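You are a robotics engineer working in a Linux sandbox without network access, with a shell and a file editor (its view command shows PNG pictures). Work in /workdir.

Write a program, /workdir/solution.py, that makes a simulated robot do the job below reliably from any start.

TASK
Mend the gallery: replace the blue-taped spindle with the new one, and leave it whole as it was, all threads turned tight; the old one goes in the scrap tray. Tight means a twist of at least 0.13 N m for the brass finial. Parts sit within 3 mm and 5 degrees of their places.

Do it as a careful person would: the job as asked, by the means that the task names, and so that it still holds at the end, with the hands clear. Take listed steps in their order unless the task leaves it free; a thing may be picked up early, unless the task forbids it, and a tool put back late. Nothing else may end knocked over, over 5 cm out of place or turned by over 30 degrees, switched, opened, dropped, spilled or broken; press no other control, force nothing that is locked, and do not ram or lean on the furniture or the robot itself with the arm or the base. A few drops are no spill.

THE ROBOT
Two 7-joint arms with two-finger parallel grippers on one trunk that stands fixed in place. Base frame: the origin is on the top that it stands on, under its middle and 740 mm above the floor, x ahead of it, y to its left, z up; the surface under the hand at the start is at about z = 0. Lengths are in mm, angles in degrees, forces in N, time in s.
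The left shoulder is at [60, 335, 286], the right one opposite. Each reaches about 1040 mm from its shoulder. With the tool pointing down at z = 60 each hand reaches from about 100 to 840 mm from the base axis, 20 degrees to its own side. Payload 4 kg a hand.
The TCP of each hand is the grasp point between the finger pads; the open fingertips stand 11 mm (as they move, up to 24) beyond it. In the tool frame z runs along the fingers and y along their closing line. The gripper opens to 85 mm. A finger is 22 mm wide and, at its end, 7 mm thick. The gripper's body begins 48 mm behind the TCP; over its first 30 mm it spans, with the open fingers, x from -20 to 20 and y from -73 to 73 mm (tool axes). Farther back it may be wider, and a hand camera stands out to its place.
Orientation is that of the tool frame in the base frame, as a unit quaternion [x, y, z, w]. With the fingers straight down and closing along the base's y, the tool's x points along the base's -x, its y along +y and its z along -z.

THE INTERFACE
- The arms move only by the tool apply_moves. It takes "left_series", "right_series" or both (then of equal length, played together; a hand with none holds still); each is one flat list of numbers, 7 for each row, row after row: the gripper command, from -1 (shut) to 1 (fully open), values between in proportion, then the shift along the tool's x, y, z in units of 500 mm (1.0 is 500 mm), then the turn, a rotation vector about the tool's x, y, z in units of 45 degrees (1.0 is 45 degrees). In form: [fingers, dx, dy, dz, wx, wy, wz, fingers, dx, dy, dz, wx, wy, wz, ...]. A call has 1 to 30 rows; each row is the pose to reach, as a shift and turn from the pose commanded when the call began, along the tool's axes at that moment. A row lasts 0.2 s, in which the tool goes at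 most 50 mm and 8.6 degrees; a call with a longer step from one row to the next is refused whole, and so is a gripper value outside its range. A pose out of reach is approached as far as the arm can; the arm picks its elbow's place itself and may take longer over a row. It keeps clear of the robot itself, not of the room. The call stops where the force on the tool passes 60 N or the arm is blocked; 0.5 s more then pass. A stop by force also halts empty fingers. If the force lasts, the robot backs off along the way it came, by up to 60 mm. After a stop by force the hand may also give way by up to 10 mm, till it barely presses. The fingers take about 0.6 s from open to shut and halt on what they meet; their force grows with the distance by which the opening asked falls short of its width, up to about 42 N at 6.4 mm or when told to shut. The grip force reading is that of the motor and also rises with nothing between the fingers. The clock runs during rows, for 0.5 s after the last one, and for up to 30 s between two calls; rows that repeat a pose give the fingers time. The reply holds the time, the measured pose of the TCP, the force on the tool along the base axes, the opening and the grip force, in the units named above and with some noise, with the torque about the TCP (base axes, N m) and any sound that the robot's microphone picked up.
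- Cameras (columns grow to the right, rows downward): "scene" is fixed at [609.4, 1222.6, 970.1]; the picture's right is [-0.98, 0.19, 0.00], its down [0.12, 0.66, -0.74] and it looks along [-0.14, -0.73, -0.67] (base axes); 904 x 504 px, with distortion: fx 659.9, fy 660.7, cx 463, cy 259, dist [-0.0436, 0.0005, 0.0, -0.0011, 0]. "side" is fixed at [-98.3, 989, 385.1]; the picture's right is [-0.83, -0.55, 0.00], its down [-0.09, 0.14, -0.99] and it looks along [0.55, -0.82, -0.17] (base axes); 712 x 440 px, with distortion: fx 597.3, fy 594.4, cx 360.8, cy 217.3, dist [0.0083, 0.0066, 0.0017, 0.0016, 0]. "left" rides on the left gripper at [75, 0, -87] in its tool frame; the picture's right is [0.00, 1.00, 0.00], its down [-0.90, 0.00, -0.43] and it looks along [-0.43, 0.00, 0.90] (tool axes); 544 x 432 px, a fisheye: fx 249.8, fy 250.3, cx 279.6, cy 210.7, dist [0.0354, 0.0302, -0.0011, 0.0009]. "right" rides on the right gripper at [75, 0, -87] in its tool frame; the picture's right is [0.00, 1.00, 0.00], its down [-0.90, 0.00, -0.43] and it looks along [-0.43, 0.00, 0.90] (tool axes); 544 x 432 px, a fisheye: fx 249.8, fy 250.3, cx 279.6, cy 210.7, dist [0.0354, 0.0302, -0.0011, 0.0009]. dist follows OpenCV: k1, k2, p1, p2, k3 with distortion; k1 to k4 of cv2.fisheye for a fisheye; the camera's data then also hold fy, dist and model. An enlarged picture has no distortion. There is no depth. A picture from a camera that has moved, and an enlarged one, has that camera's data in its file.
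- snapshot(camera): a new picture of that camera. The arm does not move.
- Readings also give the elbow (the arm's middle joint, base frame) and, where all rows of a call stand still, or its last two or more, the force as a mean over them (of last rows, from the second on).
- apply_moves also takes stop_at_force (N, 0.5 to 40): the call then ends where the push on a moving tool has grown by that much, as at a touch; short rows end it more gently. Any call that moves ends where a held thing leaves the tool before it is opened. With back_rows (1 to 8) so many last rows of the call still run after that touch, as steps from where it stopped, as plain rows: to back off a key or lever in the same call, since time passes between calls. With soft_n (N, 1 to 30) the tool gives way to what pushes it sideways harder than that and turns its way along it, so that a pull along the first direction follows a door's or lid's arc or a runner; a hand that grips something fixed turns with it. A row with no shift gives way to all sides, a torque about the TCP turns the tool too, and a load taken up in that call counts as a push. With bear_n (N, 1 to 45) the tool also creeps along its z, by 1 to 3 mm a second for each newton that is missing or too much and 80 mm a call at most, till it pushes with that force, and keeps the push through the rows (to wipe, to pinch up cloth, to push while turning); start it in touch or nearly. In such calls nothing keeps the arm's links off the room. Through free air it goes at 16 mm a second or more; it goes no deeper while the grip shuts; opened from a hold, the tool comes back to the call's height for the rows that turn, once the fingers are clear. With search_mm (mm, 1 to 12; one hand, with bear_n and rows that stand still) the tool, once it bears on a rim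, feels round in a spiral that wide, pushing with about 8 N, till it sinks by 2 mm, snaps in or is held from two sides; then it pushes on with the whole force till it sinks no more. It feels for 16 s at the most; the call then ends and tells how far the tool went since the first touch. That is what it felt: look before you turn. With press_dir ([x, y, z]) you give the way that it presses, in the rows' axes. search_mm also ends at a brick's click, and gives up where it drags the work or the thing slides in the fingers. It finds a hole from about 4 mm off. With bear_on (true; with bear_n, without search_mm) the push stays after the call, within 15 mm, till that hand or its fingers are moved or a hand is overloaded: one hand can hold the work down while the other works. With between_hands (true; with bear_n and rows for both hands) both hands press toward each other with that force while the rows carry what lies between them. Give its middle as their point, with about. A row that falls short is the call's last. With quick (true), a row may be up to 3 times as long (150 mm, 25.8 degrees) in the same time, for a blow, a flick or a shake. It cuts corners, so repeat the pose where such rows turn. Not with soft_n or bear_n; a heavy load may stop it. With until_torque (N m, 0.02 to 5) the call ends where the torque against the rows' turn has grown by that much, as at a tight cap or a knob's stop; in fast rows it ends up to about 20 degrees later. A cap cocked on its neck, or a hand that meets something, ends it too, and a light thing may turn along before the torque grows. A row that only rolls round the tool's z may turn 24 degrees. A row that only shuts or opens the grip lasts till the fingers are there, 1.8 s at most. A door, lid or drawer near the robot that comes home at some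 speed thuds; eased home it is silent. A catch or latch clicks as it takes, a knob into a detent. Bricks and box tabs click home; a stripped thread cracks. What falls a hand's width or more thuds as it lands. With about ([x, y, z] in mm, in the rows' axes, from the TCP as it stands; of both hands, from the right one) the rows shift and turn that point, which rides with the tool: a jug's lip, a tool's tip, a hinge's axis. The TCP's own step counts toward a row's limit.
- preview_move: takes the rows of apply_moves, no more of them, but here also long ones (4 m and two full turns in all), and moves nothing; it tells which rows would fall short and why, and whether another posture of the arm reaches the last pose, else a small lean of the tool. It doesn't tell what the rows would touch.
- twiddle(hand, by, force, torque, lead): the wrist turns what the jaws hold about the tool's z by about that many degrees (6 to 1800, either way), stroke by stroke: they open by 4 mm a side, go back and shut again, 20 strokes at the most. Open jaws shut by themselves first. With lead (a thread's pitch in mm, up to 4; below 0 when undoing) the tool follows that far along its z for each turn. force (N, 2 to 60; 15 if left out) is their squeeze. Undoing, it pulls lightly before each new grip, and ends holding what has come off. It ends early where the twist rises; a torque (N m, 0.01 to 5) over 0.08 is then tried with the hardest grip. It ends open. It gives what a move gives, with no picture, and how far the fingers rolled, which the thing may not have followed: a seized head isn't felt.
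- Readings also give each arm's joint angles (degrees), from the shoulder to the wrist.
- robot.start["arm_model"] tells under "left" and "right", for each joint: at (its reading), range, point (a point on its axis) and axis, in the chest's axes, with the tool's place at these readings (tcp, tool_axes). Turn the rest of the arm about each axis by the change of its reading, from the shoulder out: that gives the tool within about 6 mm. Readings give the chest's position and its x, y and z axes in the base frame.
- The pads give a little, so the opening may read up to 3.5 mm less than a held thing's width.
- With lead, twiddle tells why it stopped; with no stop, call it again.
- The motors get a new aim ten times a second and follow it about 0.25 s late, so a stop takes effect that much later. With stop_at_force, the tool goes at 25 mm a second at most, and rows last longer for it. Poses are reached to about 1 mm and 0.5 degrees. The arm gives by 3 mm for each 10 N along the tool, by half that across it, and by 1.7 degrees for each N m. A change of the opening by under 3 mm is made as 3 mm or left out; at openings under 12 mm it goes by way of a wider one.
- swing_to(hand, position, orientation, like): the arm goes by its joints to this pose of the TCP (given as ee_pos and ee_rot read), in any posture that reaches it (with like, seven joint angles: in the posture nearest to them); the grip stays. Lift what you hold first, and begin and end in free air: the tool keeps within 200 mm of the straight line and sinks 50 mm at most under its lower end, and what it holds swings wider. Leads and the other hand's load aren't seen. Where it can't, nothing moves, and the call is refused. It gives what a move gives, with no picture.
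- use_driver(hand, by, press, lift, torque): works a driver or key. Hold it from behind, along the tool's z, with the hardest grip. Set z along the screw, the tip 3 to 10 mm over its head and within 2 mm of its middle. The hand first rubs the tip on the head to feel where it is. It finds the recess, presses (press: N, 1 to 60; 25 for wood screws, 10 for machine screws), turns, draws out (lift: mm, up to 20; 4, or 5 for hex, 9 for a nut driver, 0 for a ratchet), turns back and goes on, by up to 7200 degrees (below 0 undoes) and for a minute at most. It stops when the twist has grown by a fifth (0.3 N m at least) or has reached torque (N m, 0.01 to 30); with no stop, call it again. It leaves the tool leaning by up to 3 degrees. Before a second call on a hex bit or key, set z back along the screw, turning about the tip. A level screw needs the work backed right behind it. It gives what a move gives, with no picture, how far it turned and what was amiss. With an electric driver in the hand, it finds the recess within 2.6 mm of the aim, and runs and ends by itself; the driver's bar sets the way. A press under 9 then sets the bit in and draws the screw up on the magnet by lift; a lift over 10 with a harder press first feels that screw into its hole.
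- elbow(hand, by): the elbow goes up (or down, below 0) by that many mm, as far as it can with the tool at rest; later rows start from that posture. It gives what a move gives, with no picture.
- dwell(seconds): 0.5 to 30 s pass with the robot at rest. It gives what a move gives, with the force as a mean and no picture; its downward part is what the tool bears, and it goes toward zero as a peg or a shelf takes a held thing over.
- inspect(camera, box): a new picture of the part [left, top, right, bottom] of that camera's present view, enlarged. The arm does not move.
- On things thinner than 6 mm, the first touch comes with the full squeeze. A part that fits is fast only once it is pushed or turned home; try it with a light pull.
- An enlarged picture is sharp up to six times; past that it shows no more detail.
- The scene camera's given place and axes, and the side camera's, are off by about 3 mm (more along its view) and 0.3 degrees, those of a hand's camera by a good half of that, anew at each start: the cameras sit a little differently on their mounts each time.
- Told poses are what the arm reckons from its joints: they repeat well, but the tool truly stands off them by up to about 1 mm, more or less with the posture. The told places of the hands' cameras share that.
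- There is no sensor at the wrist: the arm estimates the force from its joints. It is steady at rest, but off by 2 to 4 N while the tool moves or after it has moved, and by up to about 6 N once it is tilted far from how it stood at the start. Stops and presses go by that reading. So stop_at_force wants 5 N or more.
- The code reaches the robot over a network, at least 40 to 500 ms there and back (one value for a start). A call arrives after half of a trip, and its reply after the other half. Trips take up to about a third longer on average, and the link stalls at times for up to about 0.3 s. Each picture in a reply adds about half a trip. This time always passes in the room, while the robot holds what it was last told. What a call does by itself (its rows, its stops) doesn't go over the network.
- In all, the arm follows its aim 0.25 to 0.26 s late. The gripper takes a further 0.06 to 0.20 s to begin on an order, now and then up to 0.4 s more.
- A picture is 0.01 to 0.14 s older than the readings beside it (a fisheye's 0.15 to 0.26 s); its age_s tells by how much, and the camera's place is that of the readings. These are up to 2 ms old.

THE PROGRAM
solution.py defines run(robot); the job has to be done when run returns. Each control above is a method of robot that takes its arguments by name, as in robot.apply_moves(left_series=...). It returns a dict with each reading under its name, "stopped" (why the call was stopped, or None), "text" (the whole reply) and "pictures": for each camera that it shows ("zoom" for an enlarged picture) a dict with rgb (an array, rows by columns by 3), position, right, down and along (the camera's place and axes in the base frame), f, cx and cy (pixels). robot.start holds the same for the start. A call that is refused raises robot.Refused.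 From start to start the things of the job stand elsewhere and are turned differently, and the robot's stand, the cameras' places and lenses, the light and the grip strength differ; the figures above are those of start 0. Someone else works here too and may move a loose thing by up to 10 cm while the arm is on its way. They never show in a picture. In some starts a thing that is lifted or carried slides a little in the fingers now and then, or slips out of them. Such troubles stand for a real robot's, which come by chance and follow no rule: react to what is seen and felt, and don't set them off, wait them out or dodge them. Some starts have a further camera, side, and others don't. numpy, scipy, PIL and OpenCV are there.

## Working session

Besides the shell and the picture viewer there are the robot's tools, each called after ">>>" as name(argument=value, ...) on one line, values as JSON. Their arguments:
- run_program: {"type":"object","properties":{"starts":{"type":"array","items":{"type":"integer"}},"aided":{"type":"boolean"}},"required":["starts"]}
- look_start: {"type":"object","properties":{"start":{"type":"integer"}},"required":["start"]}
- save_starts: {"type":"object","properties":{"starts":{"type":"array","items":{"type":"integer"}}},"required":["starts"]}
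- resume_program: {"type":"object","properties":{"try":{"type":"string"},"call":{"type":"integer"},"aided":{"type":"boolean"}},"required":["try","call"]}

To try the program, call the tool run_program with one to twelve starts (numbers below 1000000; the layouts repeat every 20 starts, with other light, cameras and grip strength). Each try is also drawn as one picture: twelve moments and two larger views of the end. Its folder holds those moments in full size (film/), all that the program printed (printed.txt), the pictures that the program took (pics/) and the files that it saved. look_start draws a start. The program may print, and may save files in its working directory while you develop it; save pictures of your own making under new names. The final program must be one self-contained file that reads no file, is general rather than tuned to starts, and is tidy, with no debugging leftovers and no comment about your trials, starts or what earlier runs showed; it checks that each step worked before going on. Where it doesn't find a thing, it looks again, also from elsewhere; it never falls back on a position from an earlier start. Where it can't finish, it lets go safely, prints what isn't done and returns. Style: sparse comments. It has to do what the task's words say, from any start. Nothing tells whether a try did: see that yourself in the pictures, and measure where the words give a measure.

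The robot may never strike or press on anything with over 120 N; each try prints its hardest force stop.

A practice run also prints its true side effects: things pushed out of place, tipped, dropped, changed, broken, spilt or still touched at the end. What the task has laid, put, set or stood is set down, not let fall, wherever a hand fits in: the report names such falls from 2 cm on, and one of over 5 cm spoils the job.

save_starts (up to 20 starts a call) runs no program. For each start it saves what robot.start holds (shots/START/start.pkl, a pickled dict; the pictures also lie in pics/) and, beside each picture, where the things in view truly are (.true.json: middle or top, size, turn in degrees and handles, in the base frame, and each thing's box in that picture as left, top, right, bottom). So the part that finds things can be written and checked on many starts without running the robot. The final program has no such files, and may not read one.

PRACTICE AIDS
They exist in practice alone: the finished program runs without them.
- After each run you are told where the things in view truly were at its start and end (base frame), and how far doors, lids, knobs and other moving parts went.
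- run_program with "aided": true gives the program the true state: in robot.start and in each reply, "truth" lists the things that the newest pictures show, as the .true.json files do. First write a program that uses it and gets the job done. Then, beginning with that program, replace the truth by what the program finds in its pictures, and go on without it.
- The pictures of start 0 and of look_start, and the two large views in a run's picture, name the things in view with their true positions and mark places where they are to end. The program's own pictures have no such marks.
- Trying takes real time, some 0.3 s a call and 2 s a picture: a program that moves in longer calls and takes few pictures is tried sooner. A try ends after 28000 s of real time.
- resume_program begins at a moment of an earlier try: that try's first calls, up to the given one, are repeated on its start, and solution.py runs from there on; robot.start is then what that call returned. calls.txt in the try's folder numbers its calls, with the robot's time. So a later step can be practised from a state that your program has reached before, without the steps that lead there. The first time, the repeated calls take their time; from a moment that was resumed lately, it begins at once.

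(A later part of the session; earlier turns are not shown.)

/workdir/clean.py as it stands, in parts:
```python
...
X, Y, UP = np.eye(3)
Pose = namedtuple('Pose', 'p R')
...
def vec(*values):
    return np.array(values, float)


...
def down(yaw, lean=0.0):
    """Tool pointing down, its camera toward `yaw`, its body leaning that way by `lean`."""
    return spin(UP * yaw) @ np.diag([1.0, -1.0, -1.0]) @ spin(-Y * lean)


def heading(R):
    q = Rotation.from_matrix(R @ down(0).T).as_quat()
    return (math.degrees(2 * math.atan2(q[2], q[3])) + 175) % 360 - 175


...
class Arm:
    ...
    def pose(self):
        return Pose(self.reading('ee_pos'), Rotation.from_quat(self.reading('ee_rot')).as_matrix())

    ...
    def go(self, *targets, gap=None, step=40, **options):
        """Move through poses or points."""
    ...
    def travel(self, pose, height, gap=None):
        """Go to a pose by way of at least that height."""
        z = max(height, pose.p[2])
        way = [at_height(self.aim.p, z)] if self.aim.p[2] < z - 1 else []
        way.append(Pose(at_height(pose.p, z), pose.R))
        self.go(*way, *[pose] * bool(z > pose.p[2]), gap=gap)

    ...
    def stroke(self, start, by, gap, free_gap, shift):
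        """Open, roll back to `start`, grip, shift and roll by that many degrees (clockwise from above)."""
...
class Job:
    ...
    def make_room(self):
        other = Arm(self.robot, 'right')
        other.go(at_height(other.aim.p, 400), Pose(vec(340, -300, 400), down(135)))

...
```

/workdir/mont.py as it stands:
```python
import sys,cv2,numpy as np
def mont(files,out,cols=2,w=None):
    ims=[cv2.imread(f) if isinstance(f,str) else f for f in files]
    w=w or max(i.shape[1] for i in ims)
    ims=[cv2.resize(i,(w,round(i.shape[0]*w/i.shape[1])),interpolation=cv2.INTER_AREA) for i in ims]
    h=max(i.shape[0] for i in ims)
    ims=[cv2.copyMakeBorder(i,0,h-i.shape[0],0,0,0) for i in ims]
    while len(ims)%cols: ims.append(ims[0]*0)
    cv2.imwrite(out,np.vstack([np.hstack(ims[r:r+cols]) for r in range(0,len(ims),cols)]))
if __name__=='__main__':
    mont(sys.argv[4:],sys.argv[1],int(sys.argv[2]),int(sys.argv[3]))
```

```bash
cd /workdir && grep -n "pick_rail" runs/019_start21/dbg.txt | grep -v PIC | cut -c1-300 | head -20;  grep "PIC" runs/019_start21/dbg.txt | tail -22 | sed -E "s/^(#[0-9]+ PIC [0-9]+ [a-z]+ [^ ]+).*(\('top rail'[^)]*\)).*/\1 \2/" | cut -c1-160
```

```text
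194:#151 413.1 move/pick_rail/measure_posts [358.5 290.1 225.2] e [0.6 0.2 0.2] yaw 0.5 [-0.2 -0. ] F [-0.4, 0.5, 0.3] Mz 0.06 w 85.2 0.1 j4 119.1 
196:  FIT 45 move/pick_rail/measure_posts/measure_ends POST [237.99 288.85 121.  ] d [0.06 0.11 0.  ] rot [0. 0. 0.] share 0.82
198:  FIT 46 move/pick_rail/measure_posts/measure_ends POST [462.   290.77 121.  ] d [ 0.07 -0.05  0.  ] rot [0. 0. 0.] share 0.89
199:#154 416.7 move/pick_rail/take_rail [357.4 130.7 107.8] e [ 0.4 -0.1 -0.2] yaw 0.5 [-0.2 -0. ] F [1.0, 0.4, 1.0] Mz 0.07 w 85.2 0.1 j4 120.6 
201:  FIT 47 move/pick_rail/take_rail/measure_ends RAIL [348.89 132.06   0.  ] d [-0.07  1.34  0.  ] rot [0. 0. 0.] share 0.90
203:  FIT 48 move/pick_rail/take_rail/measure_ends RAIL [348.98 130.04   0.  ] d [ 0.02 -0.68  0.  ] rot [0. 0. 0.] share 0.79
204:#157 419.3 move/pick_rail/take_rail/reach_in [357.7 131.5  55. ] e [0.7 0.5 0. ] yaw 0.0 [-0.1 -0. ] F [-0.1, 2.1, 0.5] Mz 0.05 w 46.4 0.1 j4 123.4 
205:#158 421.5 move/pick_rail/take_rail/reach_in [357.3 131.4  35.5] e [ 0.3  0.4 -0. ] yaw 0.0 [-0.1  0.1] F [0.4, 0.2, 2.5] Mz 0.12 w 46.4 0.4 j4 124.0 stopped in row 7 (left hand): the force on the tool changed by as much as was asked; the commanded pose now lies on the row's line, as far along a
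208:#161 428.1 move/pick_rail/measure_posts [357.7 289.9 224.5] e [-0.3  0.  -0.5] yaw 0.5 [-0.1 -0.3] F [-0.5, 0.2, 1.2] Mz 0.08 w 85.2 0.0 j4 119.4 
210:  FIT 49 move/pick_rail/measure_posts/measure_ends POST [238.14 288.85 121.  ] d [ 0.14 -0.01  0.  ] rot [0. 0. 0.] share 0.87
212:  FIT 50 move/pick_rail/measure_posts/measure_ends POST [462.11 290.79 121.  ] d [0.11 0.03 0.  ] rot [0. 0. 0.] share 0.89
213:#164 431.7 move/pick_rail/take_rail [357.2 130.9 108. ] e [0.2 0.1 0. ] yaw 0.5 [-0.1 -0.1] F [1.7, 1.7, 2.1] Mz 0.19 w 85.2 0.0 j4 120.8 
215:  FIT 51 move/pick_rail/take_rail/measure_ends RAIL [345.67 125.83   0.  ] d [-3.29 -4.89  0.  ] rot [0. 0. 0.] share 0.02
218:#168 437.6 move/pick_rail/measure_posts [357.7 290.  224.5] e [-0.4  0.1 -0.5] yaw 0.5 [-0.1 -0.3] F [0.1, 0.4, -0.1] Mz 0.08 w 85.2 0.0 j4 119.4 
220:  FIT 52 move/pick_rail/measure_posts/measure_ends POST [237.85 288.83 121.  ] d [-0.27 -0.02  0.  ] rot [0. 0. 0.] share 0.78
222:  FIT 53 move/pick_rail/measure_posts/measure_ends POST [462.04 290.75 121.  ] d [-0.08 -0.05  0.  ] rot [0. 0. 0.] share 0.86
223:#171 441.2 move/pick_rail/take_rail [356.8 130.8 107.4] e [-0.2  0.  -0.6] yaw 0.3 [-0.2 -0.1] F [1.7, 0.5, 0.5] Mz 0.01 w 85.2 0.0 j4 120.9 
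225:  FIT 54 move/pick_rail/take_rail/measure_ends RAIL [347.97 126.09   0.  ] d [-0.99 -4.63  0.  ] rot [0. 0. 0.] share 0.04
228:#175 447.1 move/pick_rail/measure_posts [357.6 290.  224.6] e [-0.4  0.1 -0.4] yaw 0.5 [-0.1 -0.3] F [0.5, 1.6, 2.0] Mz 0.11 w 85.2 0.1 j4 119.4 
230:  FIT 55 move/pick_rail/measure_posts/measure_ends POST [238.01 288.95 121.  ] d [-0.03  0.12  0.  ] rot [0. 0. 0.] share 0.85
#131 PIC 30 snapshot move/scrap/look_from/look ('top rail', [350.0, 131.0, 7.0], 180.0, 0)
#133 PIC 31 snapshot move/pull_spare/find_spare/look_from/look ('top rail', [350.0, 131.0, 7.0], 180.0, 0)
#135 PIC 32 inspect move/pull_spare/zoom ('top rail', [350.0, 131.0, 7.0], 180.0, 0)
#143 PIC 33 inspect move/fit_spare/seat/locate/zoom ('top rail', [350.0, 131.0, 7.0], 180.0, 0)
#144 PIC 34 inspect move/fit_spare/seat/check_load/zoom ('top rail', [350.0, 131.0, 7.0], 180.0, 0)
#150 PIC 35 inspect move/fit_spare/zoom ('top rail', [350.0, 131.0, 7.0], 180.0, 0)
#152 PIC 36 inspect move/pick_rail/measure_posts/measure_ends/zoom ('top rail', [350.0, 131.0, 7.0], 180.0, 0)
#153 PIC 37 inspect move/pick_rail/measure_posts/measure_ends/zoom ('top rail', [350.0, 131.0, 7.0], 180.0, 0)
#155 PIC 38 inspect move/pick_rail/take_rail/measure_ends/zoom ('top rail', [350.0, 131.0, 7.0], 180.0, 0)
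#156 PIC 39 inspect move/pick_rail/take_rail/measure_ends/zoom ('top rail', [350.0, 131.0, 7.0], 180.0, 0)
#162 PIC 40 inspect move/pick_rail/measure_posts/measure_ends/zoom ('top rail', [255.0, 143.0, 7.0], 180.0, 0)
#163 PIC 41 inspect move/pick_rail/measure_posts/measure_ends/zoom ('top rail', [255.0, 143.0, 7.0], 180.0, 0)
#165 PIC 42 inspect move/pick_rail/take_rail/measure_ends/zoom ('top rail', [255.0, 143.0, 7.0], 180.0, 0)
#169 PIC 43 inspect move/pick_rail/measure_posts/measure_ends/zoom ('top rail', [255.0, 143.0, 7.0], 180.0, 0)
#170 PIC 44 inspect move/pick_rail/measure_posts/measure_ends/zoom ('top rail', [255.0, 143.0, 7.0], 180.0, 0)
#172 PIC 45 inspect move/pick_rail/take_rail/measure_ends/zoom ('top rail', [255.0, 143.0, 7.0], 180.0, 0)
#176 PIC 46 inspect move/pick_rail/measure_posts/measure_ends/zoom ('top rail', [255.0, 143.0, 7.0], 180.0, 0)
#177 PIC 47 inspect move/pick_rail/measure_posts/measure_ends/zoom ('top rail', [255.0, 143.0, 7.0], 180.0, 0)
#179 PIC 48 inspect move/pick_rail/take_rail/measure_ends/zoom ('top rail', [255.0, 143.0, 7.0], 180.0, 0)
#183 PIC 49 inspect move/pick_rail/measure_posts/measure_ends/zoom ('top rail', [255.0, 143.0, 7.0], 180.0, 0)
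#184 PIC 50 inspect move/pick_rail/measure_posts/measure_ends/zoom ('top rail', [255.0, 143.0, 7.0], 180.0, 0)
#186 PIC 51 inspect move/pick_rail/take_rail/measure_ends/zoom ('top rail', [255.0, 143.0, 7.0], 180.0, 0)
```

```bash
cd /workdir && grep -v "PIC" runs/019_start29/dbg.txt | cut -c1-520 | sed -n '58,71p'; echo; sed -n '205,207p' runs/019_start21/dbg.txt | cut -c1-400
```

```text
#46 145.4 move/unscrew [410.8 339.9 192.9] e [-0.4  0.1 -0.3] yaw 135.1 [ 0.1 -0. ] F [-1.6, 2.1, -2.1] Mz -0.15 w 26.1 40.6 j4 115.4 
#48 153.1 move/park_finial/free_spot/look_from [329.3 230.3 289.7] e [ 0.   0.2 -0.3] yaw -89.8 [ 0.1 -0.1] F [0.1, -1.0, -1.5] Mz -0.06 w 26.1 40.7 j4 112.7 
  FIT 25 move/park_finial/free_spot/choose_spot/spare_in SPINDLE [400.54 252.61  14.  ] d [0.08 0.14 0.  ] rot [0. 0. 0.] share 0.96
#50 155.7 move/park_finial/set_down [314.1 234.7  85.6] e [-0.3 -0.3  0.2] yaw -89.8 [ 0.1 -0.1] F [-0.9, 0.3, -1.5] Mz -0.13 w 26.1 40.9 j4 137.4 
  FIT 26 move/park_finial/set_down/check_load FINIAL [313.84 235.87  44.88] d [-0.28  1.04 -0.32] rot [-1.76  0.21 -0.01] share 0.84
#52 157.2 move/park_finial/set_down [315.  233.   48.7] e [0.5 0.3 0. ] yaw -90.2 [0.3 1.5] F [-1.7, 2.0, -2.3] Mz -0.09 w 26.1 40.6 j4 138.6 
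#53 158.8 move/park_finial/set_down/feel [314.3 233.2  39.7] e [-0.2  0.5 -0. ] yaw -90.2 [0.2 1.5] F [-2.4, 1.5, 0.8] Mz 0.03 w 26.1 40.6 j4 139.0 stopped in row 5 (left hand): the force on the tool changed by as much as was asked; the commanded pose now lies on the row's line, as far along as th
#54 159.9 move/park_finial/set_down/let_go/release/grip [314.3 233.2  39.5] e [-0.2  0.5 -0.2] yaw -90.2 [0.2 1.5] F [-1.7, 1.3, -0.4] Mz 0.04 w 38.2 0.0 j4 139.0 
#55 161.3 move/park_finial/set_down/let_go [314.1 231.4  84.8] e [-0.3  0.1  0.1] yaw -90.2 [0.2 1.5] F [-0.9, 0.7, -1.2] Mz -0.25 w 38.2 0.0 j4 136.9 
#56 167.0 move/unscrew/measure_on_post [196.7 332.5 217.2] e [ 9.3 -7.8  0.2] yaw 76.8 [ 0.  -0.4] F [0.5, -0.5, -0.9] Mz -0.03 w 38.2 0.1 j4 139.6  left hand out of reach, approached as far as the arm can: row 25 (row 25: the arm would meet the robot's body; short by 4.0 mm and 5.0 degrees)
#58 175.5 move/unscrew/measure_on_post [196.8 332.5 216.9] e [ 9.4 -7.8 -0.1] yaw -103.1 [ 0.1 -0.3] F [-0.2, 1.0, -0.3] Mz -0.14 w 38.2 0.1 j4 139.1 
  FIT 27 move/unscrew/measure_on_post FINIAL [186.69 339.23 135.4 ] d [-0.7  -1.04  0.4 ] rot [0. 0. 0.] share 0.96
#60 177.3 move/unscrew/reach_in [197.4 331.  212.2] e [ 8.7 -8.3 -0.2] yaw -118.0 [-2.4  0.4] F [-1.0, 1.1, 0.8] Mz -0.06 w 38.2 0.0 j4 138.7 
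#61 179.2 move/unscrew/reach_in [196.7 331.4 192.4] e [ 8.8 -7.9 -0.3] yaw -117.9 [-2.6  0.5] F [-1.8, -0.3, 1.8] Mz -0.1 w 38.2 0.1 j4 141.7 stopped in row 7 (left hand): the force on the tool changed by as much as was asked; the commanded pose now lies on the row's line, as far along as th

#158 421.5 move/pick_rail/take_rail/reach_in [357.3 131.4  35.5] e [ 0.3  0.4 -0. ] yaw 0.0 [-0.1  0.1] F [0.4, 0.2, 2.5] Mz 0.12 w 46.4 0.4 j4 124.0 stopped in row 7 (left hand): the force on the tool changed by as much as was asked; the commanded pose now lies on the row's line, as far along as th
#159 423.0 move/back_off/release/grip [357.4 131.5  35.5] e [ 0.4  0.5 -0. ] yaw 0.0 [-0.1 -0. ] F [1.0, 0.6, 0.7] Mz 0.11 w 58.5 0.1 j4 124.1 
#160 426.2 move/back_off [357.5 131.7 239.9] e [ 0.5  0.7 -0.1] yaw 0.0 [0. 0.] F [1.7, 0.9, -0.2] Mz 0.11 w 58.5 0.0 j4 108.7 
```

```bash
cd /workdir && cat ov.py dev.py; for s in 20 22 28; do echo == $s; grep -E "tighten|measure_on_post FINIAL" runs/019_start$s/dbg.txt | sed -E 's/move\///; s/\[[^]]*\] e //' | cut -c1-160; done
```

```text
from dev import *
def load(run):
    d=pickle.load(open(f'runs/{run}/dbg.pkl','rb'))
    for p in d['pics']: p['rgb']=cv2.imdecode(p['rgb'],1)
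    return d
def views_of(d,f):
    V=[]
    for n,(e,a) in zip(f['pics'],f['eyes']):
        v=View(d['pics'][n],np.zeros(6)); v.eye,v.axes=e,a; V.append(v)
    return V
def tiles(run,sel,size=330,d=None):
    d=d or load(run); ims=[]
    for i,f in enumerate(d['fits']):
        if sel(i,f):
            for v in views_of(d,f):
                ims.append(label(overlay(v,[(globals()[f['shape']],Pose(*f['pose']))],size=size),f"{run[-7:]} {i} {f['who'][-22:]} {f['share']:.2f}"))
    return ims
if __name__=='__main__':
    run=sys.argv[1]; ids=eval(sys.argv[2]); cols=int(sys.argv[3]); size=int(sys.argv[4])
    mont(tiles(run,lambda i,f:i in ids,size),'pics/m.png',cols,size)
import sys,glob,json,pickle
for f in ('a_geom','b_shapes','c_vision'): exec(open(f'/workdir/src/{f}.py').read())
from mont import mont
def overlay(view,items,crop=None,scale=None,size=360):
    im=view.lens['rgb'][:,:,::-1].copy()
    pts=[view.outline(s,p)[1] for s,p in items]
    al=np.vstack(pts)
    if not len(al): return cv2.resize(im,(size,size))
    c=(al.min(0)+al.max(0))/2; h=crop or (al.max(0)-al.min(0)).max()*0.65+4
    k=size/(2*h); M=np.array([[k,0,size/2-k*c[0]],[0,k,size/2-k*c[1]]])
    im=cv2.warpAffine(im,M,(size,size),flags=cv2.INTER_CUBIC)
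    for q in al: cv2.circle(im,tuple(np.round((q*k+M[:,2])*8).astype(int)),6,(255,255,0),-1,cv2.LINE_AA,3)
    return im
def label(im,t): cv2.putText(im,t,(3,14),0,0.45,(0,0,0),3); cv2.putText(im,t,(3,14),0,0.45,(255,255,255),1); return im
== 20
  FIT 27 unscrew/measure_on_post FINIAL [461.6  390.36 134.88] d [-0.14  0.23 -0.12] rot [0. 0. 0.] share 0.96
  FIT 28 unscrew/measure_on_post FINIAL [462.66 389.49 140.72] d [ 1.06 -0.88 -0.16] rot [0. 0. 0.] share 0.94
  FIT 31 unscrew/measure_on_post FINIAL [238.46 389.73 135.45] d [ 0.72 -0.97  0.45] rot [0. 0. 0.] share 0.89
  FIT 32 unscrew/measure_on_post FINIAL [238.37 390.46 140.99] d [-0.1   0.73 -0.47] rot [0. 0. 0.] share 0.88
  FIT 33 unscrew/measure_on_post FINIAL [238.28 390.7  141.08] d [-0.09  0.24 -0.38] rot [0. 0. 0.] share 0.91
#202 531.2 screw_on/tighten/stroke [-0.6 -0.8  0.3] yaw -20.5 [0.2 0.1] F [-0.2, 0.1, -0.4] Mz 0.11 w 38.5 0.0 j4 105.7 
#203 534.4 screw_on/tighten/stroke [-0.5 -0.8  0.1] yaw -20.0 [-0.1  0. ] F [0.7, -0.7, -0.4] Mz 0.32 w 25.5 39.8 j4 105.4 
  FIT 60 screw_on/measure_on_post FINIAL [461.25 389.55 134.77] d [-0.24 -1.86 -0.23] rot [0. 0. 0.] share 0.97
#237 665.8 screw_on/tighten/stroke [-0.2 -0.1  0. ] yaw -20.2 [ 0.1 -0.2] F [0.4, 0.7, 0.4] Mz 0.1 w 38.5 0.2 j4 140.7 
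#238 669.0 screw_on/tighten/stroke [-0.   0.3  0. ] yaw -19.3 [ 0.1 -0.1] F [0.5, 0.8, -0.2] Mz 0.56 w 25.5 39.6 j4 140.7 
  FIT 64 screw_on/measure_on_post FINIAL [236.7  391.1  135.24] d [-0.63 -0.03  0.24] rot [0. 0. 0.] share 0.89
== 22
  FIT 27 unscrew/measure_on_post FINIAL [411.71 439.44 134.83] d [ 0.02  0.18 -0.17] rot [0. 0. 0.] share 0.95
  FIT 28 unscrew/measure_on_post FINIAL [410.5  438.56 140.66] d [-1.21 -0.88 -0.17] rot [0. 0. 0.] share 0.86
  FIT 31 unscrew/measure_on_post FINIAL [186.8  438.8  135.15] d [-0.89 -1.11  0.15] rot [0. 0. 0.] share 0.89
  FIT 32 unscrew/measure_on_post FINIAL [186.7  438.64 141.03] d [-0.1  -0.17 -0.12] rot [0. 0. 0.] share 0.78
#198 569.6 screw_on/tighten/stroke [-0.   0.6  0.5] yaw -20.0 [ 0.1 -0.1] F [1.5, 1.0, 0.6] Mz -0.14 w 38.4 0.0 j4 114.1 
#199 572.8 screw_on/tighten/stroke [-0.6  0.9  0.7] yaw -19.3 [ 0.3 -0.3] F [-0.2, 1.2, 2.1] Mz 0.46 w 25.5 41.4 j4 114.4 
  FIT 59 screw_on/measure_on_post FINIAL [410.8  438.56 135.21] d [0.15 0.09 0.21] rot [0. 0. 0.] share 0.94
#210 601.7 screw_on/tighten/stroke [ 0.4 -0.2  0.5] yaw -20.1 [ 0.3 -0.3] F [-0.9, 1.1, 0.2] Mz -0.11 w 38.4 0.0 j4 114.2 
#211 605.1 screw_on/tighten/stroke [0.1 0.5 0.6] yaw -19.3 [ 0.1 -0. ] F [-0.9, 0.2, 1.5] Mz 0.3 w 25.5 42.0 j4 114.0 
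  FIT 60 screw_on/measure_on_post FINIAL [410.91 438.65 135.15] d [0.11 0.09 0.15] rot [0. 0. 0.] share 0.77
#244 732.3 screw_on/tighten/stroke [ 0.1 -0.2 -0.3] yaw -20.2 [ 0.3 -0.2] F [1.1, 1.7, 0.1] Mz -0.04 w 38.4 0.2 j4 143.3 
#245 735.7 screw_on/tighten/stroke [ 0.   0.6 -0.4] yaw -19.2 [-0.1  0.1] F [0.7, 0.6, 1.9] Mz 0.35 w 25.5 41.5 j4 143.3 
  FIT 64 screw_on/measure_on_post FINIAL [186.82 440.16 135.06] d [-0.07 -0.07  0.06] rot [0. 0. 0.] share 0.96
== 28
  FIT 23 unscrew/measure_on_post FINIAL [411.9  290.05 135.16] d [0.26 0.12 0.16] rot [0. 0. 0.] share 0.86
  FIT 24 unscrew/measure_on_post FINIAL [411.83 289.68 140.88] d [-0.07 -0.37 -0.28] rot [0. 0. 0.] share 0.80
  FIT 27 unscrew/measure_on_post FINIAL [188.02 289.63 135.07] d [ 0.37 -1.23  0.07] rot [0. 0. 0.] share 0.98
  FIT 28 unscrew/measure_on_post FINIAL [188.24 289.61 140.9 ] d [ 0.22 -0.02 -0.17] rot [0. 0. 0.] share 0.86
#201 559.1 screw_on/tighten/stroke [-0.4 -0.2 -0.4] yaw -20.1 [ 0.1 -0. ] F [-2.2, 0.5, 0.2] Mz 0.08 w 38.3 0.0 j4 115.0 
#202 563.5 screw_on/tighten/stroke [-0.3  0.2 -0.5] yaw -19.6 [-0.  -0.1] F [-2.5, -0.1, 0.1] Mz 0.43 w 25.5 42.1 j4 114.8 
  FIT 55 screw_on/measure_on_post FINIAL [412.62 289.18 135.29] d [ 1.71 -2.08  0.29] rot [0. 0. 0.] share 0.88
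#238 693.2 screw_on/tighten/stroke [ 0.1 -0.4  0.6] yaw -20.4 [-0.5  0.1] F [-1.1, 0.4, 0.1] Mz 0.1 w 38.0 0.0 j4 143.4 
#239 696.5 screw_on/tighten/stroke [-0.1 -0.4  0.2] yaw -19.3 [-0.7  0.2] F [-2.0, -1.3, -0.5] Mz 0.61 w 25.5 41.9 j4 143.4 
  FIT 59 screw_on/measure_on_post FINIAL [188.9  291.13 134.56] d [ 0.18  0.04 -0.44] rot [0. 0. 0.] share 0.92
```

```bash
cd /workdir && cat clean.py > solution.py && cat >> solution.py <<'E'

def run(robot):
    J=Job(robot); A=J.arm
    def st(tag): print(tag,A.reply['t'],A.pose.p,round(heading(A.pose.R)),A.reply['left_joint angles'],A.reply['left_elbow'],A.reply['stopped'],[l[:170] for l in A.reply['text'].split('\n') if 'short' in l])
    st('start'); J.make_room()
    q=Rotation.from_matrix(down(90)).as_quat()
    A.reply=robot.swing_to(hand='left',position=[380,350,380],orientation=list(map(float,q)),like=[0,5,0,90,0,85,-90]); A.aim=A.pose; st('swing')
    A.go(Pose(vec(412,340,230),down(-135)),gap=38); st('far')
    for k in range(4):
        A.stroke(Pose(vec(412,340,230),down(-135)),-270,38,38,0*UP); st('stroke')
    A.go(Pose(vec(314,233,240),down(-90))); st('park')
    A.go(vec(314,233,190)); st('park')
    r=robot.preview_move(left_series=[0,0,0,1.0,0,0,0, 0,0,0,-2.0,0,0,0]); print({k:v for k,v in r.items() if not k.startswith(('left','right','chest'))})
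    A.reply=robot.elbow(hand='left',by=200); st('elbow'); print(A.reply['text'][-300:])
    A.travel(Pose(vec(188,340,217),down(90)),215); st('near')
    A.aim=A.pose
    A.reply=robot.elbow(hand='left',by=200); st('elbow')
    A.travel(Pose(vec(188,340,217),down(-90)),215); st('near')
    A.aim=A.pose
    A.travel(Pose(vec(188,340,217),down(105)),215); st('near')
    A.aim=A.pose
    A.travel(Pose(vec(188,340,217),down(-105)),215); st('near')
E
```

```text
(no output)
```

>>> run_program(starts=[23,29], aided=true)

```text
start 23: the program ran to its end; ended at 91 s after 16 calls; force stops 0; side effects: none; picture: runs/020_start23/film.png
truly, at the start (base frame, mm): spindle middle [416.0, 290.0, 76.0], turned -180.0 degrees; spindle middle [372.0, 290.0, 76.0], turned -180.0 degrees; spindle middle [566.0, 259.0, 67.0], turned -160.0 degrees; spindle middle [284.0, 290.0, 76.0], turned -180.0 degrees; top rail middle [350.0, 290.0, 128.0], turned 180.0 degrees; brass finial middle [462.0, 290.0, 155.0], turned -180.0 degrees; brass finial middle [238.0, 290.0, 155.0], turned -180.0 degrees; blue-taped spindle middle [328.0, 290.0, 76.0], turned -180.0 degrees; scrap tray top [687.0, 262.0, 4.0], turned -180.0 degrees; broad diamond middle [470.0, 25.0, 10.0], turned -83.0 degrees; gallery base middle [350.0, 290.0, 77.0], turned -180.0 degrees; broad diamond middle [375.0, -22.0, 10.0], turned -86.0 degrees; parquetry leaflet middle [639.0, -90.0, 133.0], turned -90.0 degrees; broad diamond middle [470.0, -70.0, 10.0], turned -99.0 degrees; broad diamond middle [280.0, 25.0, 10.0], turned -96.0 degrees; spindle block middle [566.0, 259.0, 11.0], turned -160.0 degrees
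truly, at the end (base frame, mm): spindle middle [416.0, 290.0, 76.0], turned -180.0 degrees; spindle middle [372.0, 290.0, 76.0], turned -180.0 degrees; spindle middle [566.0, 259.0, 67.0], turned -160.0 degrees; spindle middle [284.0, 290.0, 76.0], turned -180.0 degrees; top rail middle [350.0, 290.0, 128.0], turned 180.0 degrees; brass finial middle [462.0, 290.0, 155.0], turned -180.0 degrees; brass finial middle [238.0, 290.0, 155.0], turned -180.0 degrees; blue-taped spindle middle [328.0, 290.0, 76.0], turned -180.0 degrees; scrap tray top [687.0, 262.0, 4.0], turned -180.0 degrees; gallery base middle [350.0, 290.0, 77.0], turned -180.0 degrees; broad diamond middle [280.0, 25.0, 10.0], turned -96.0 degrees; ten-sided frame middle [335.0, -250.0, 12.0], turned -90.0 degrees; slim diamond middle [375.0, -478.0, 10.0], turned -86.0 degrees; slim diamond middle [470.0, -430.0, 10.0], turned -99.0 degrees; spindle block middle [566.0, 259.0, 11.0], turned -160.0 degrees
_top_z': [121.0, 135.0]}, {'name': 'brass finial', 'centre': [462.0, 290.0, 155.0], 'size': [26.0, 26.0, 40.0], 'yaw': -180.0, 'tilt': 0, 'foot_top_z': [135.0, 175.0]}, {'name': 'brass finial', 'centre': [238.0, 290.0, 155.0], 'size': [26.0, 26.0, 40.0], 'yaw': -180.0, 'tilt': 0, 'foot_top_z': [135.0, 175.0]}, {'name': 'blue-taped spindle', 'centre': [328.0, 290.0, 76.0], 'size': [16.0, 16.0, 106.0], 'yaw': -180.0, 'tilt': 0, 'foot_top_z': [23.0, 129.0]}, {'name': 'scrap tray', 'top': [687.0, 262.0, 4.0], 'size': [90.0, 160.0], 'yaw': -180.0}, {'name': 'gallery base', 'centre': [350.0, 290.0, 77.0], 'size': [270.0, 40.0, 135.0], 'yaw': -180.0, 'tilt': 0, 'foot_top_z': [9.0, 144.0]}, {'name': 'broad diamond', 'centre': [280.0, 25.0, 10.0], 'size': [58.0, 80.0, 20.0], 'yaw': -96.0, 'tilt': 0, 'foot_top_z':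 [0.0, 20.0]}, {'name': 'spindle block', 'centre': [566.0, 259.0, 11.0], 'size': [55.0, 55.0, 22.0], 'yaw': -160.0, 'tilt': 0, 'foot_top_z': [0.0, 22.0]}, {'name': 'broad diamond', 'centre': [470.0, 25.0, 10.0], 'size': [58.0, 80.0, 20.0], 'yaw': -83.0, 'tilt': 0, 'foot_top_z': [0.0, 20.0]}, {'name': 'broad diamond', 'centre': [375.0, -22.0, 10.0], 'size': [58.0, 80.0, 20.0], 'yaw': -86.0, 'tilt': 0, 'foot_top_z': [0.0, 20.0]}, {'name': 'broad diamond', 'centre': [280.0, -70.0, 10.0], 'size': [58.0, 80.0, 20.0], 'yaw': -82.0, 'tilt': 0, 'foot_top_z': [0.0, 20.0]}, {'name': 'broad diamond', 'centre': [470.0, -70.0, 10.0], 'size': [58.0, 80.0, 20.0], 'yaw': -99.0, 'tilt': 0, 'foot_top_z': [0.0, 20.0]}], 'pictures': {}}
elbow 64.2 [314.3 233.5 189.6] -90 [77.4, 6.3, 62.7, 127.7, -7.2, 49.6, 79.7] [79.9, 281.1, 703.0] None []
right_force: [0.3, -0.3, -0.5]
right_moment: [0.1, 0.14, -0.17]
right_width: 85.2
right_grasp_force: 0.1
right_joint angles: [24.9, -5.4, 16.7, 94.4, 1.7, 90.5, 126.8]
right_elbow: [28.0, -350.9, 705.0]
chest position: [0.0, 0.1, 285.8]
chest axes: [[1.0, 0.0, 0.0], [0.0, 1.0, 0.0], [0.0, 0.0, 1.0]]
near 71.8 [187.7 340.5 216.4] 90 [-10.5, -20.5, -3.4, 139.8, -1.3, 60.4, -82.0] [-86.2, 307.9, 679.9] None []
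elbow 72.7 [187.9 340.4 216.4] 90 [-10.5, -20.4, -3.4, 139.7, -1.3, 60.4, -82.0] [-86.1, 309.0, 680.2] None []
near 78.9 [188.  340.1 216.8] -90 [20.7, -21.6, 16.1, 139.9, 6.6, 61.4, 81.0] [-80.8, 389.0, 678.0] None []
near 84.5 [188.3 339.8 217.3] 105 [-39.8, -22.1, -21.1, 139.0, -8.8, 62.1, -80.7] [-66.8, 231.9, 674.9] None []
near 90.6 [188.2 339.9 216.9] -105 [19.2, -21.9, 15.2, 140.1, 6.2, 61.1, 97.1] [-85.0, 386.0, 677.1] None []

start 29: the program ran to its end; ended at 80 s after 16 calls; force stops 0; side effects: none; picture: runs/020_start29/film.png
truly, at the start (base frame, mm): spindle middle [366.0, 340.0, 76.0], turned -180.0 degrees; spindle middle [322.0, 340.0, 76.0], turned -180.0 degrees; spindle middle [401.0, 253.0, 67.0], turned 152.0 degrees; spindle middle [234.0, 340.0, 76.0], turned -180.0 degrees; top rail middle [300.0, 340.0, 128.0], turned 180.0 degrees; brass finial middle [412.0, 340.0, 155.0], turned -180.0 degrees; brass finial middle [188.0, 340.0, 155.0], turned -180.0 degrees; blue-taped spindle middle [278.0, 340.0, 76.0], turned -180.0 degrees; scrap tray top [626.0, 312.0, 4.0], turned -178.0 degrees; broad diamond middle [325.0, 28.0, 10.0], turned -86.0 degrees; broad diamond middle [420.0, -20.0, 10.0], turned -99.0 degrees; parquetry leaflet middle [589.0, -40.0, 133.0], turned -90.0 degrees; broad diamond middle [420.0, 75.0, 10.0], turned -83.0 degrees; gallery base middle [300.0, 340.0, 77.0], turned -180.0 degrees; broad diamond middle [230.0, -20.0, 10.0], turned -82.0 degrees; broad diamond middle [230.0, 75.0, 10.0], turned -96.0 degrees
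truly, at the end (base frame, mm): spindle middle [366.0, 340.0, 76.0], turned -180.0 degrees; spindle middle [322.0, 340.0, 76.0], turned -180.0 degrees; spindle middle [401.0, 253.0, 67.0], turned 152.0 degrees; spindle middle [234.0, 340.0, 76.0], turned -180.0 degrees; top rail middle [300.0, 340.0, 128.0], turned 180.0 degrees; brass finial middle [412.0, 340.0, 155.0], turned -180.0 degrees; brass finial middle [188.0, 340.0, 155.0], turned -180.0 degrees; blue-taped spindle middle [278.0, 340.0, 76.0], turned -180.0 degrees; scrap tray top [626.0, 312.0, 4.0], turned -178.0 degrees; gallery base middle [300.0, 340.0, 77.0], turned -180.0 degrees; spindle block middle [401.0, 253.0, 11.0], turned 152.0 degrees; broad diamond middle [230.0, 75.0, 10.0], turned -96.0 degrees; broad diamond middle [325.0, 28.0, 10.0], turned -86.0 degrees; slim diamond middle [420.0, -380.0, 10.0], turned -99.0 degrees; ten-sided frame middle [285.0, -200.0, 12.0], turned -90.0 degrees; broad diamond middle [420.0, 75.0, 10.0], turned -83.0 degrees
oot_top_z': [121.0, 135.0]}, {'name': 'brass finial', 'centre': [412.0, 340.0, 155.0], 'size': [26.0, 26.0, 40.0], 'yaw': -180.0, 'tilt': 0, 'foot_top_z': [135.0, 175.0]}, {'name': 'brass finial', 'centre': [188.0, 340.0, 155.0], 'size': [26.0, 26.0, 40.0], 'yaw': -180.0, 'tilt': 0, 'foot_top_z': [135.0, 175.0]}, {'name': 'blue-taped spindle', 'centre': [278.0, 340.0, 76.0], 'size': [16.0, 16.0, 106.0], 'yaw': -180.0, 'tilt': 0, 'foot_top_z': [23.0, 129.0]}, {'name': 'scrap tray', 'top': [626.0, 312.0, 4.0], 'size': [90.0, 160.0], 'yaw': -178.0}, {'name': 'gallery base', 'centre': [300.0, 340.0, 77.0], 'size': [270.0, 40.0, 135.0], 'yaw': -180.0, 'tilt': 0, 'foot_top_z': [9.0, 144.0]}, {'name': 'spindle block', 'centre': [401.0, 253.0, 11.0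], 'size': [55.0, 55.0, 22.0], 'yaw': 152.0, 'tilt': 0, 'foot_top_z': [0.0, 22.0]}, {'name': 'broad diamond', 'centre': [230.0, 75.0, 10.0], 'size': [58.0, 80.0, 20.0], 'yaw': -96.0, 'tilt': 0, 'foot_top_z': [0.0, 20.0]}, {'name': 'broad diamond', 'centre': [420.0, 75.0, 10.0], 'size': [58.0, 80.0, 20.0], 'yaw': -83.0, 'tilt': 0, 'foot_top_z': [0.0, 20.0]}, {'name': 'broad diamond', 'centre': [325.0, 28.0, 10.0], 'size': [58.0, 80.0, 20.0], 'yaw': -86.0, 'tilt': 0, 'foot_top_z': [0.0, 20.0]}, {'name': 'broad diamond', 'centre': [230.0, -20.0, 10.0], 'size': [58.0, 80.0, 20.0], 'yaw': -82.0, 'tilt': 0, 'foot_top_z': [0.0, 20.0]}, {'name': 'broad diamond', 'centre': [420.0, -20.0, 10.0], 'size': [58.0, 80.0, 20.0], 'yaw': -99.0, 'tilt': 0, 'foot_top_z': [0.0, 20.0]}], 'pictures': {}}
elbow 53.5 [314.7 232.9 190. ] -90 [86.3, 8.9, 74.3, 127.7, -10.9, 50.4, 84.6] [75.0, 259.9, 701.0] None []
right_force: [0.8, 0.5, 0.0]
right_moment: [-0.2, 0.08, -0.04]
right_width: 85.0
right_grasp_force: 0.0
right_joint angles: [23.7, -5.2, 15.7, 94.2, 1.5, 90.8, 126.9]
right_elbow: [28.9, -349.9, 704.7]
chest position: [0.2, -0.1, 285.9]
chest axes: [[1.0, 0.0, 0.0], [0.0, 1.0, 0.0], [0.0, 0.0, 1.0]]
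near 61.3 [188.3 339.9 216.5] 90 [-6.3, -20.2, -0.7, 139.7, -0.3, 60.5, -84.5] [-85.0, 320.2, 681.1] None []
elbow 62.3 [188.5 339.8 216.5] 90 [-6.2, -20.1, -0.8, 139.6, -0.3, 60.5, -84.5] [-85.0, 320.2, 681.1] None []
near 68.7 [187.8 339.1 217.1] -90 [18.2, -21.6, 14.2, 140.0, 6.0, 61.2, 82.3] [-84.0, 382.9, 678.0] None []
near 74.3 [188.2 340.1 217. ] 105 [-37.7, -22.0, -19.7, 139.1, -8.2, 61.8, -81.9] [-70.0, 237.0, 675.0] None []
near 80.4 [187.8 340.3 217. ] -105 [20.3, -22.0, 16.2, 140.0, 6.5, 61.3, 96.9] [-85.0, 390.0, 676.9] None []
```

```bash
cd /workdir && for s in 23 29; do cut -c1-420 runs/020_start$s/printed.txt | head -12; done
```

```text
start 0.0 [378.  391.1 345.2] 180 [99.3, -32.9, 72.3, 99.2, 31.2, 91.5, 150.9] [106.0, 548.9, 641.9] None []
swing 16.0 [380.2 349.6 380.2] 90 [14.3, 0.5, 18.4, 92.6, -0.2, 87.0, -85.8] [66.9, 334.1, 707.0] None []
far 22.2 [412.4 340.7 229.7] -135 [-0.4, 11.1, 1.8, 109.4, -0.3, 59.4, 137.3] [141.0, 336.0, 699.0] None []
stroke 27.6 [411.9 340.9 230.1] 135 [57.1, 46.3, 103.8, 111.2, -44.9, 84.6, -77.8] [239.0, 78.0, 572.0] None []
stroke 36.9 [411.6 341.1 229.5] 135 [56.8, 46.3, 103.6, 111.1, -44.8, 84.7, -77.3] [240.0, 78.8, 571.9] None []
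stroke 45.5 [411.9 340.7 230. ] 135 [56.9, 46.4, 103.7, 111.0, -44.9, 84.9, -77.5] [240.0, 78.0, 570.9] None []
stroke 54.0 [411.7 341.5 231. ] 135 [57.1, 46.4, 104.0, 111.1, -44.8, 84.7, -77.6] [239.0, 77.9, 571.9] None []
park 61.0 [314.2 233.6 239.6] -90 [101.0, -7.0, 75.7, 121.7, 8.1, 60.3, 60.5] [79.0, 372.1, 704.0] None []
park 62.6 [314.4 233.6 189.5] -90 [89.5, 10.5, 79.2, 127.9, -13.0, 50.8, 87.8] [71.0, 248.0, 697.9] None []
{'stopped': None, 'text': 'left hand would fall short: row 2 (row 2: joint 6 at its end (1 is at the shoulder); short by 649.0 mm and 0.0 degrees; no clear posture reaches the last pose from here)', 'truth': [{'name': 'spindle', 'centre': [416.0, 290.0, 76.0], 'size': [16.0, 16.0, 106.0], 'yaw': -180.0, 'tilt': 0, 'foot_top_z': [23.0, 129.0]}, {'name': 'spindle', 'centre': [372.0, 290.0, 76.0], 'size': [16.0, 16.0, 1
elbow 64.2 [314.3 233.5 189.6] -90 [77.4, 6.3, 62.7, 127.7, -7.2, 49.6, 79.7] [79.9, 281.1, 703.0] None []
right_force: [0.3, -0.3, -0.5]
start 0.0 [412.8 460.9 327. ] 180 [3.3, 9.6, 28.7, 93.2, -4.7, 78.4, -154.0] [133.1, 332.1, 700.1] None []
swing 7.4 [379.7 350.4 380.1] 90 [9.9, 0.5, 14.2, 92.6, -0.3, 86.9, -85.5] [66.0, 334.9, 707.2] None []
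far 13.6 [412.  339.9 230. ] -135 [-3.5, 11.2, -2.3, 109.2, 0.9, 59.6, 135.7] [141.1, 340.0, 698.9] None []
stroke 19.0 [412.3 339.6 230.3] 135 [57.6, 45.5, 103.0, 111.0, -44.2, 83.7, -79.1] [235.0, 79.9, 576.1] None []
stroke 27.7 [412.4 340.2 230.3] 135 [57.3, 45.5, 103.0, 111.1, -44.3, 83.8, -78.3] [236.0, 81.1, 577.0] None []
stroke 36.4 [412.4 339.7 229.5] 135 [57.4, 45.5, 102.9, 111.2, -44.4, 83.7, -78.8] [234.9, 81.0, 576.1] None []
stroke 44.9 [412.7 339.4 229.8] 135 [57.3, 45.5, 102.9, 111.0, -44.4, 83.8, -78.9] [234.9, 81.0, 576.1] None []
park 51.1 [314.6 233.  239. ] -90 [94.4, -4.7, 71.0, 121.7, 5.3, 59.8, 63.8] [72.1, 358.1, 705.9] None []
park 52.4 [314.9 232.9 190. ] -90 [86.2, 8.9, 74.3, 127.7, -10.9, 50.4, 84.7] [75.0, 259.0, 701.1] None []
{'stopped': None, 'text': 'left hand would fall short: row 2 (row 2: joint 6 at its end (1 is at the shoulder); short by 649.0 mm and 0.0 degrees; no clear posture reaches the last pose from here)', 'truth': [{'name': 'spindle', 'centre': [366.0, 340.0, 76.0], 'size': [16.0, 16.0, 106.0], 'yaw': -180.0, 'tilt': 0, 'foot_top_z': [23.0, 129.0]}, {'name': 'spindle', 'centre': [322.0, 340.0, 76.0], 'size': [16.0, 16.0, 1
elbow 53.5 [314.7 232.9 190. ] -90 [86.3, 8.9, 74.3, 127.7, -10.9, 50.4, 84.6] [75.0, 259.9, 701.0] None []
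right_force: [0.8, 0.5, 0.0]
```

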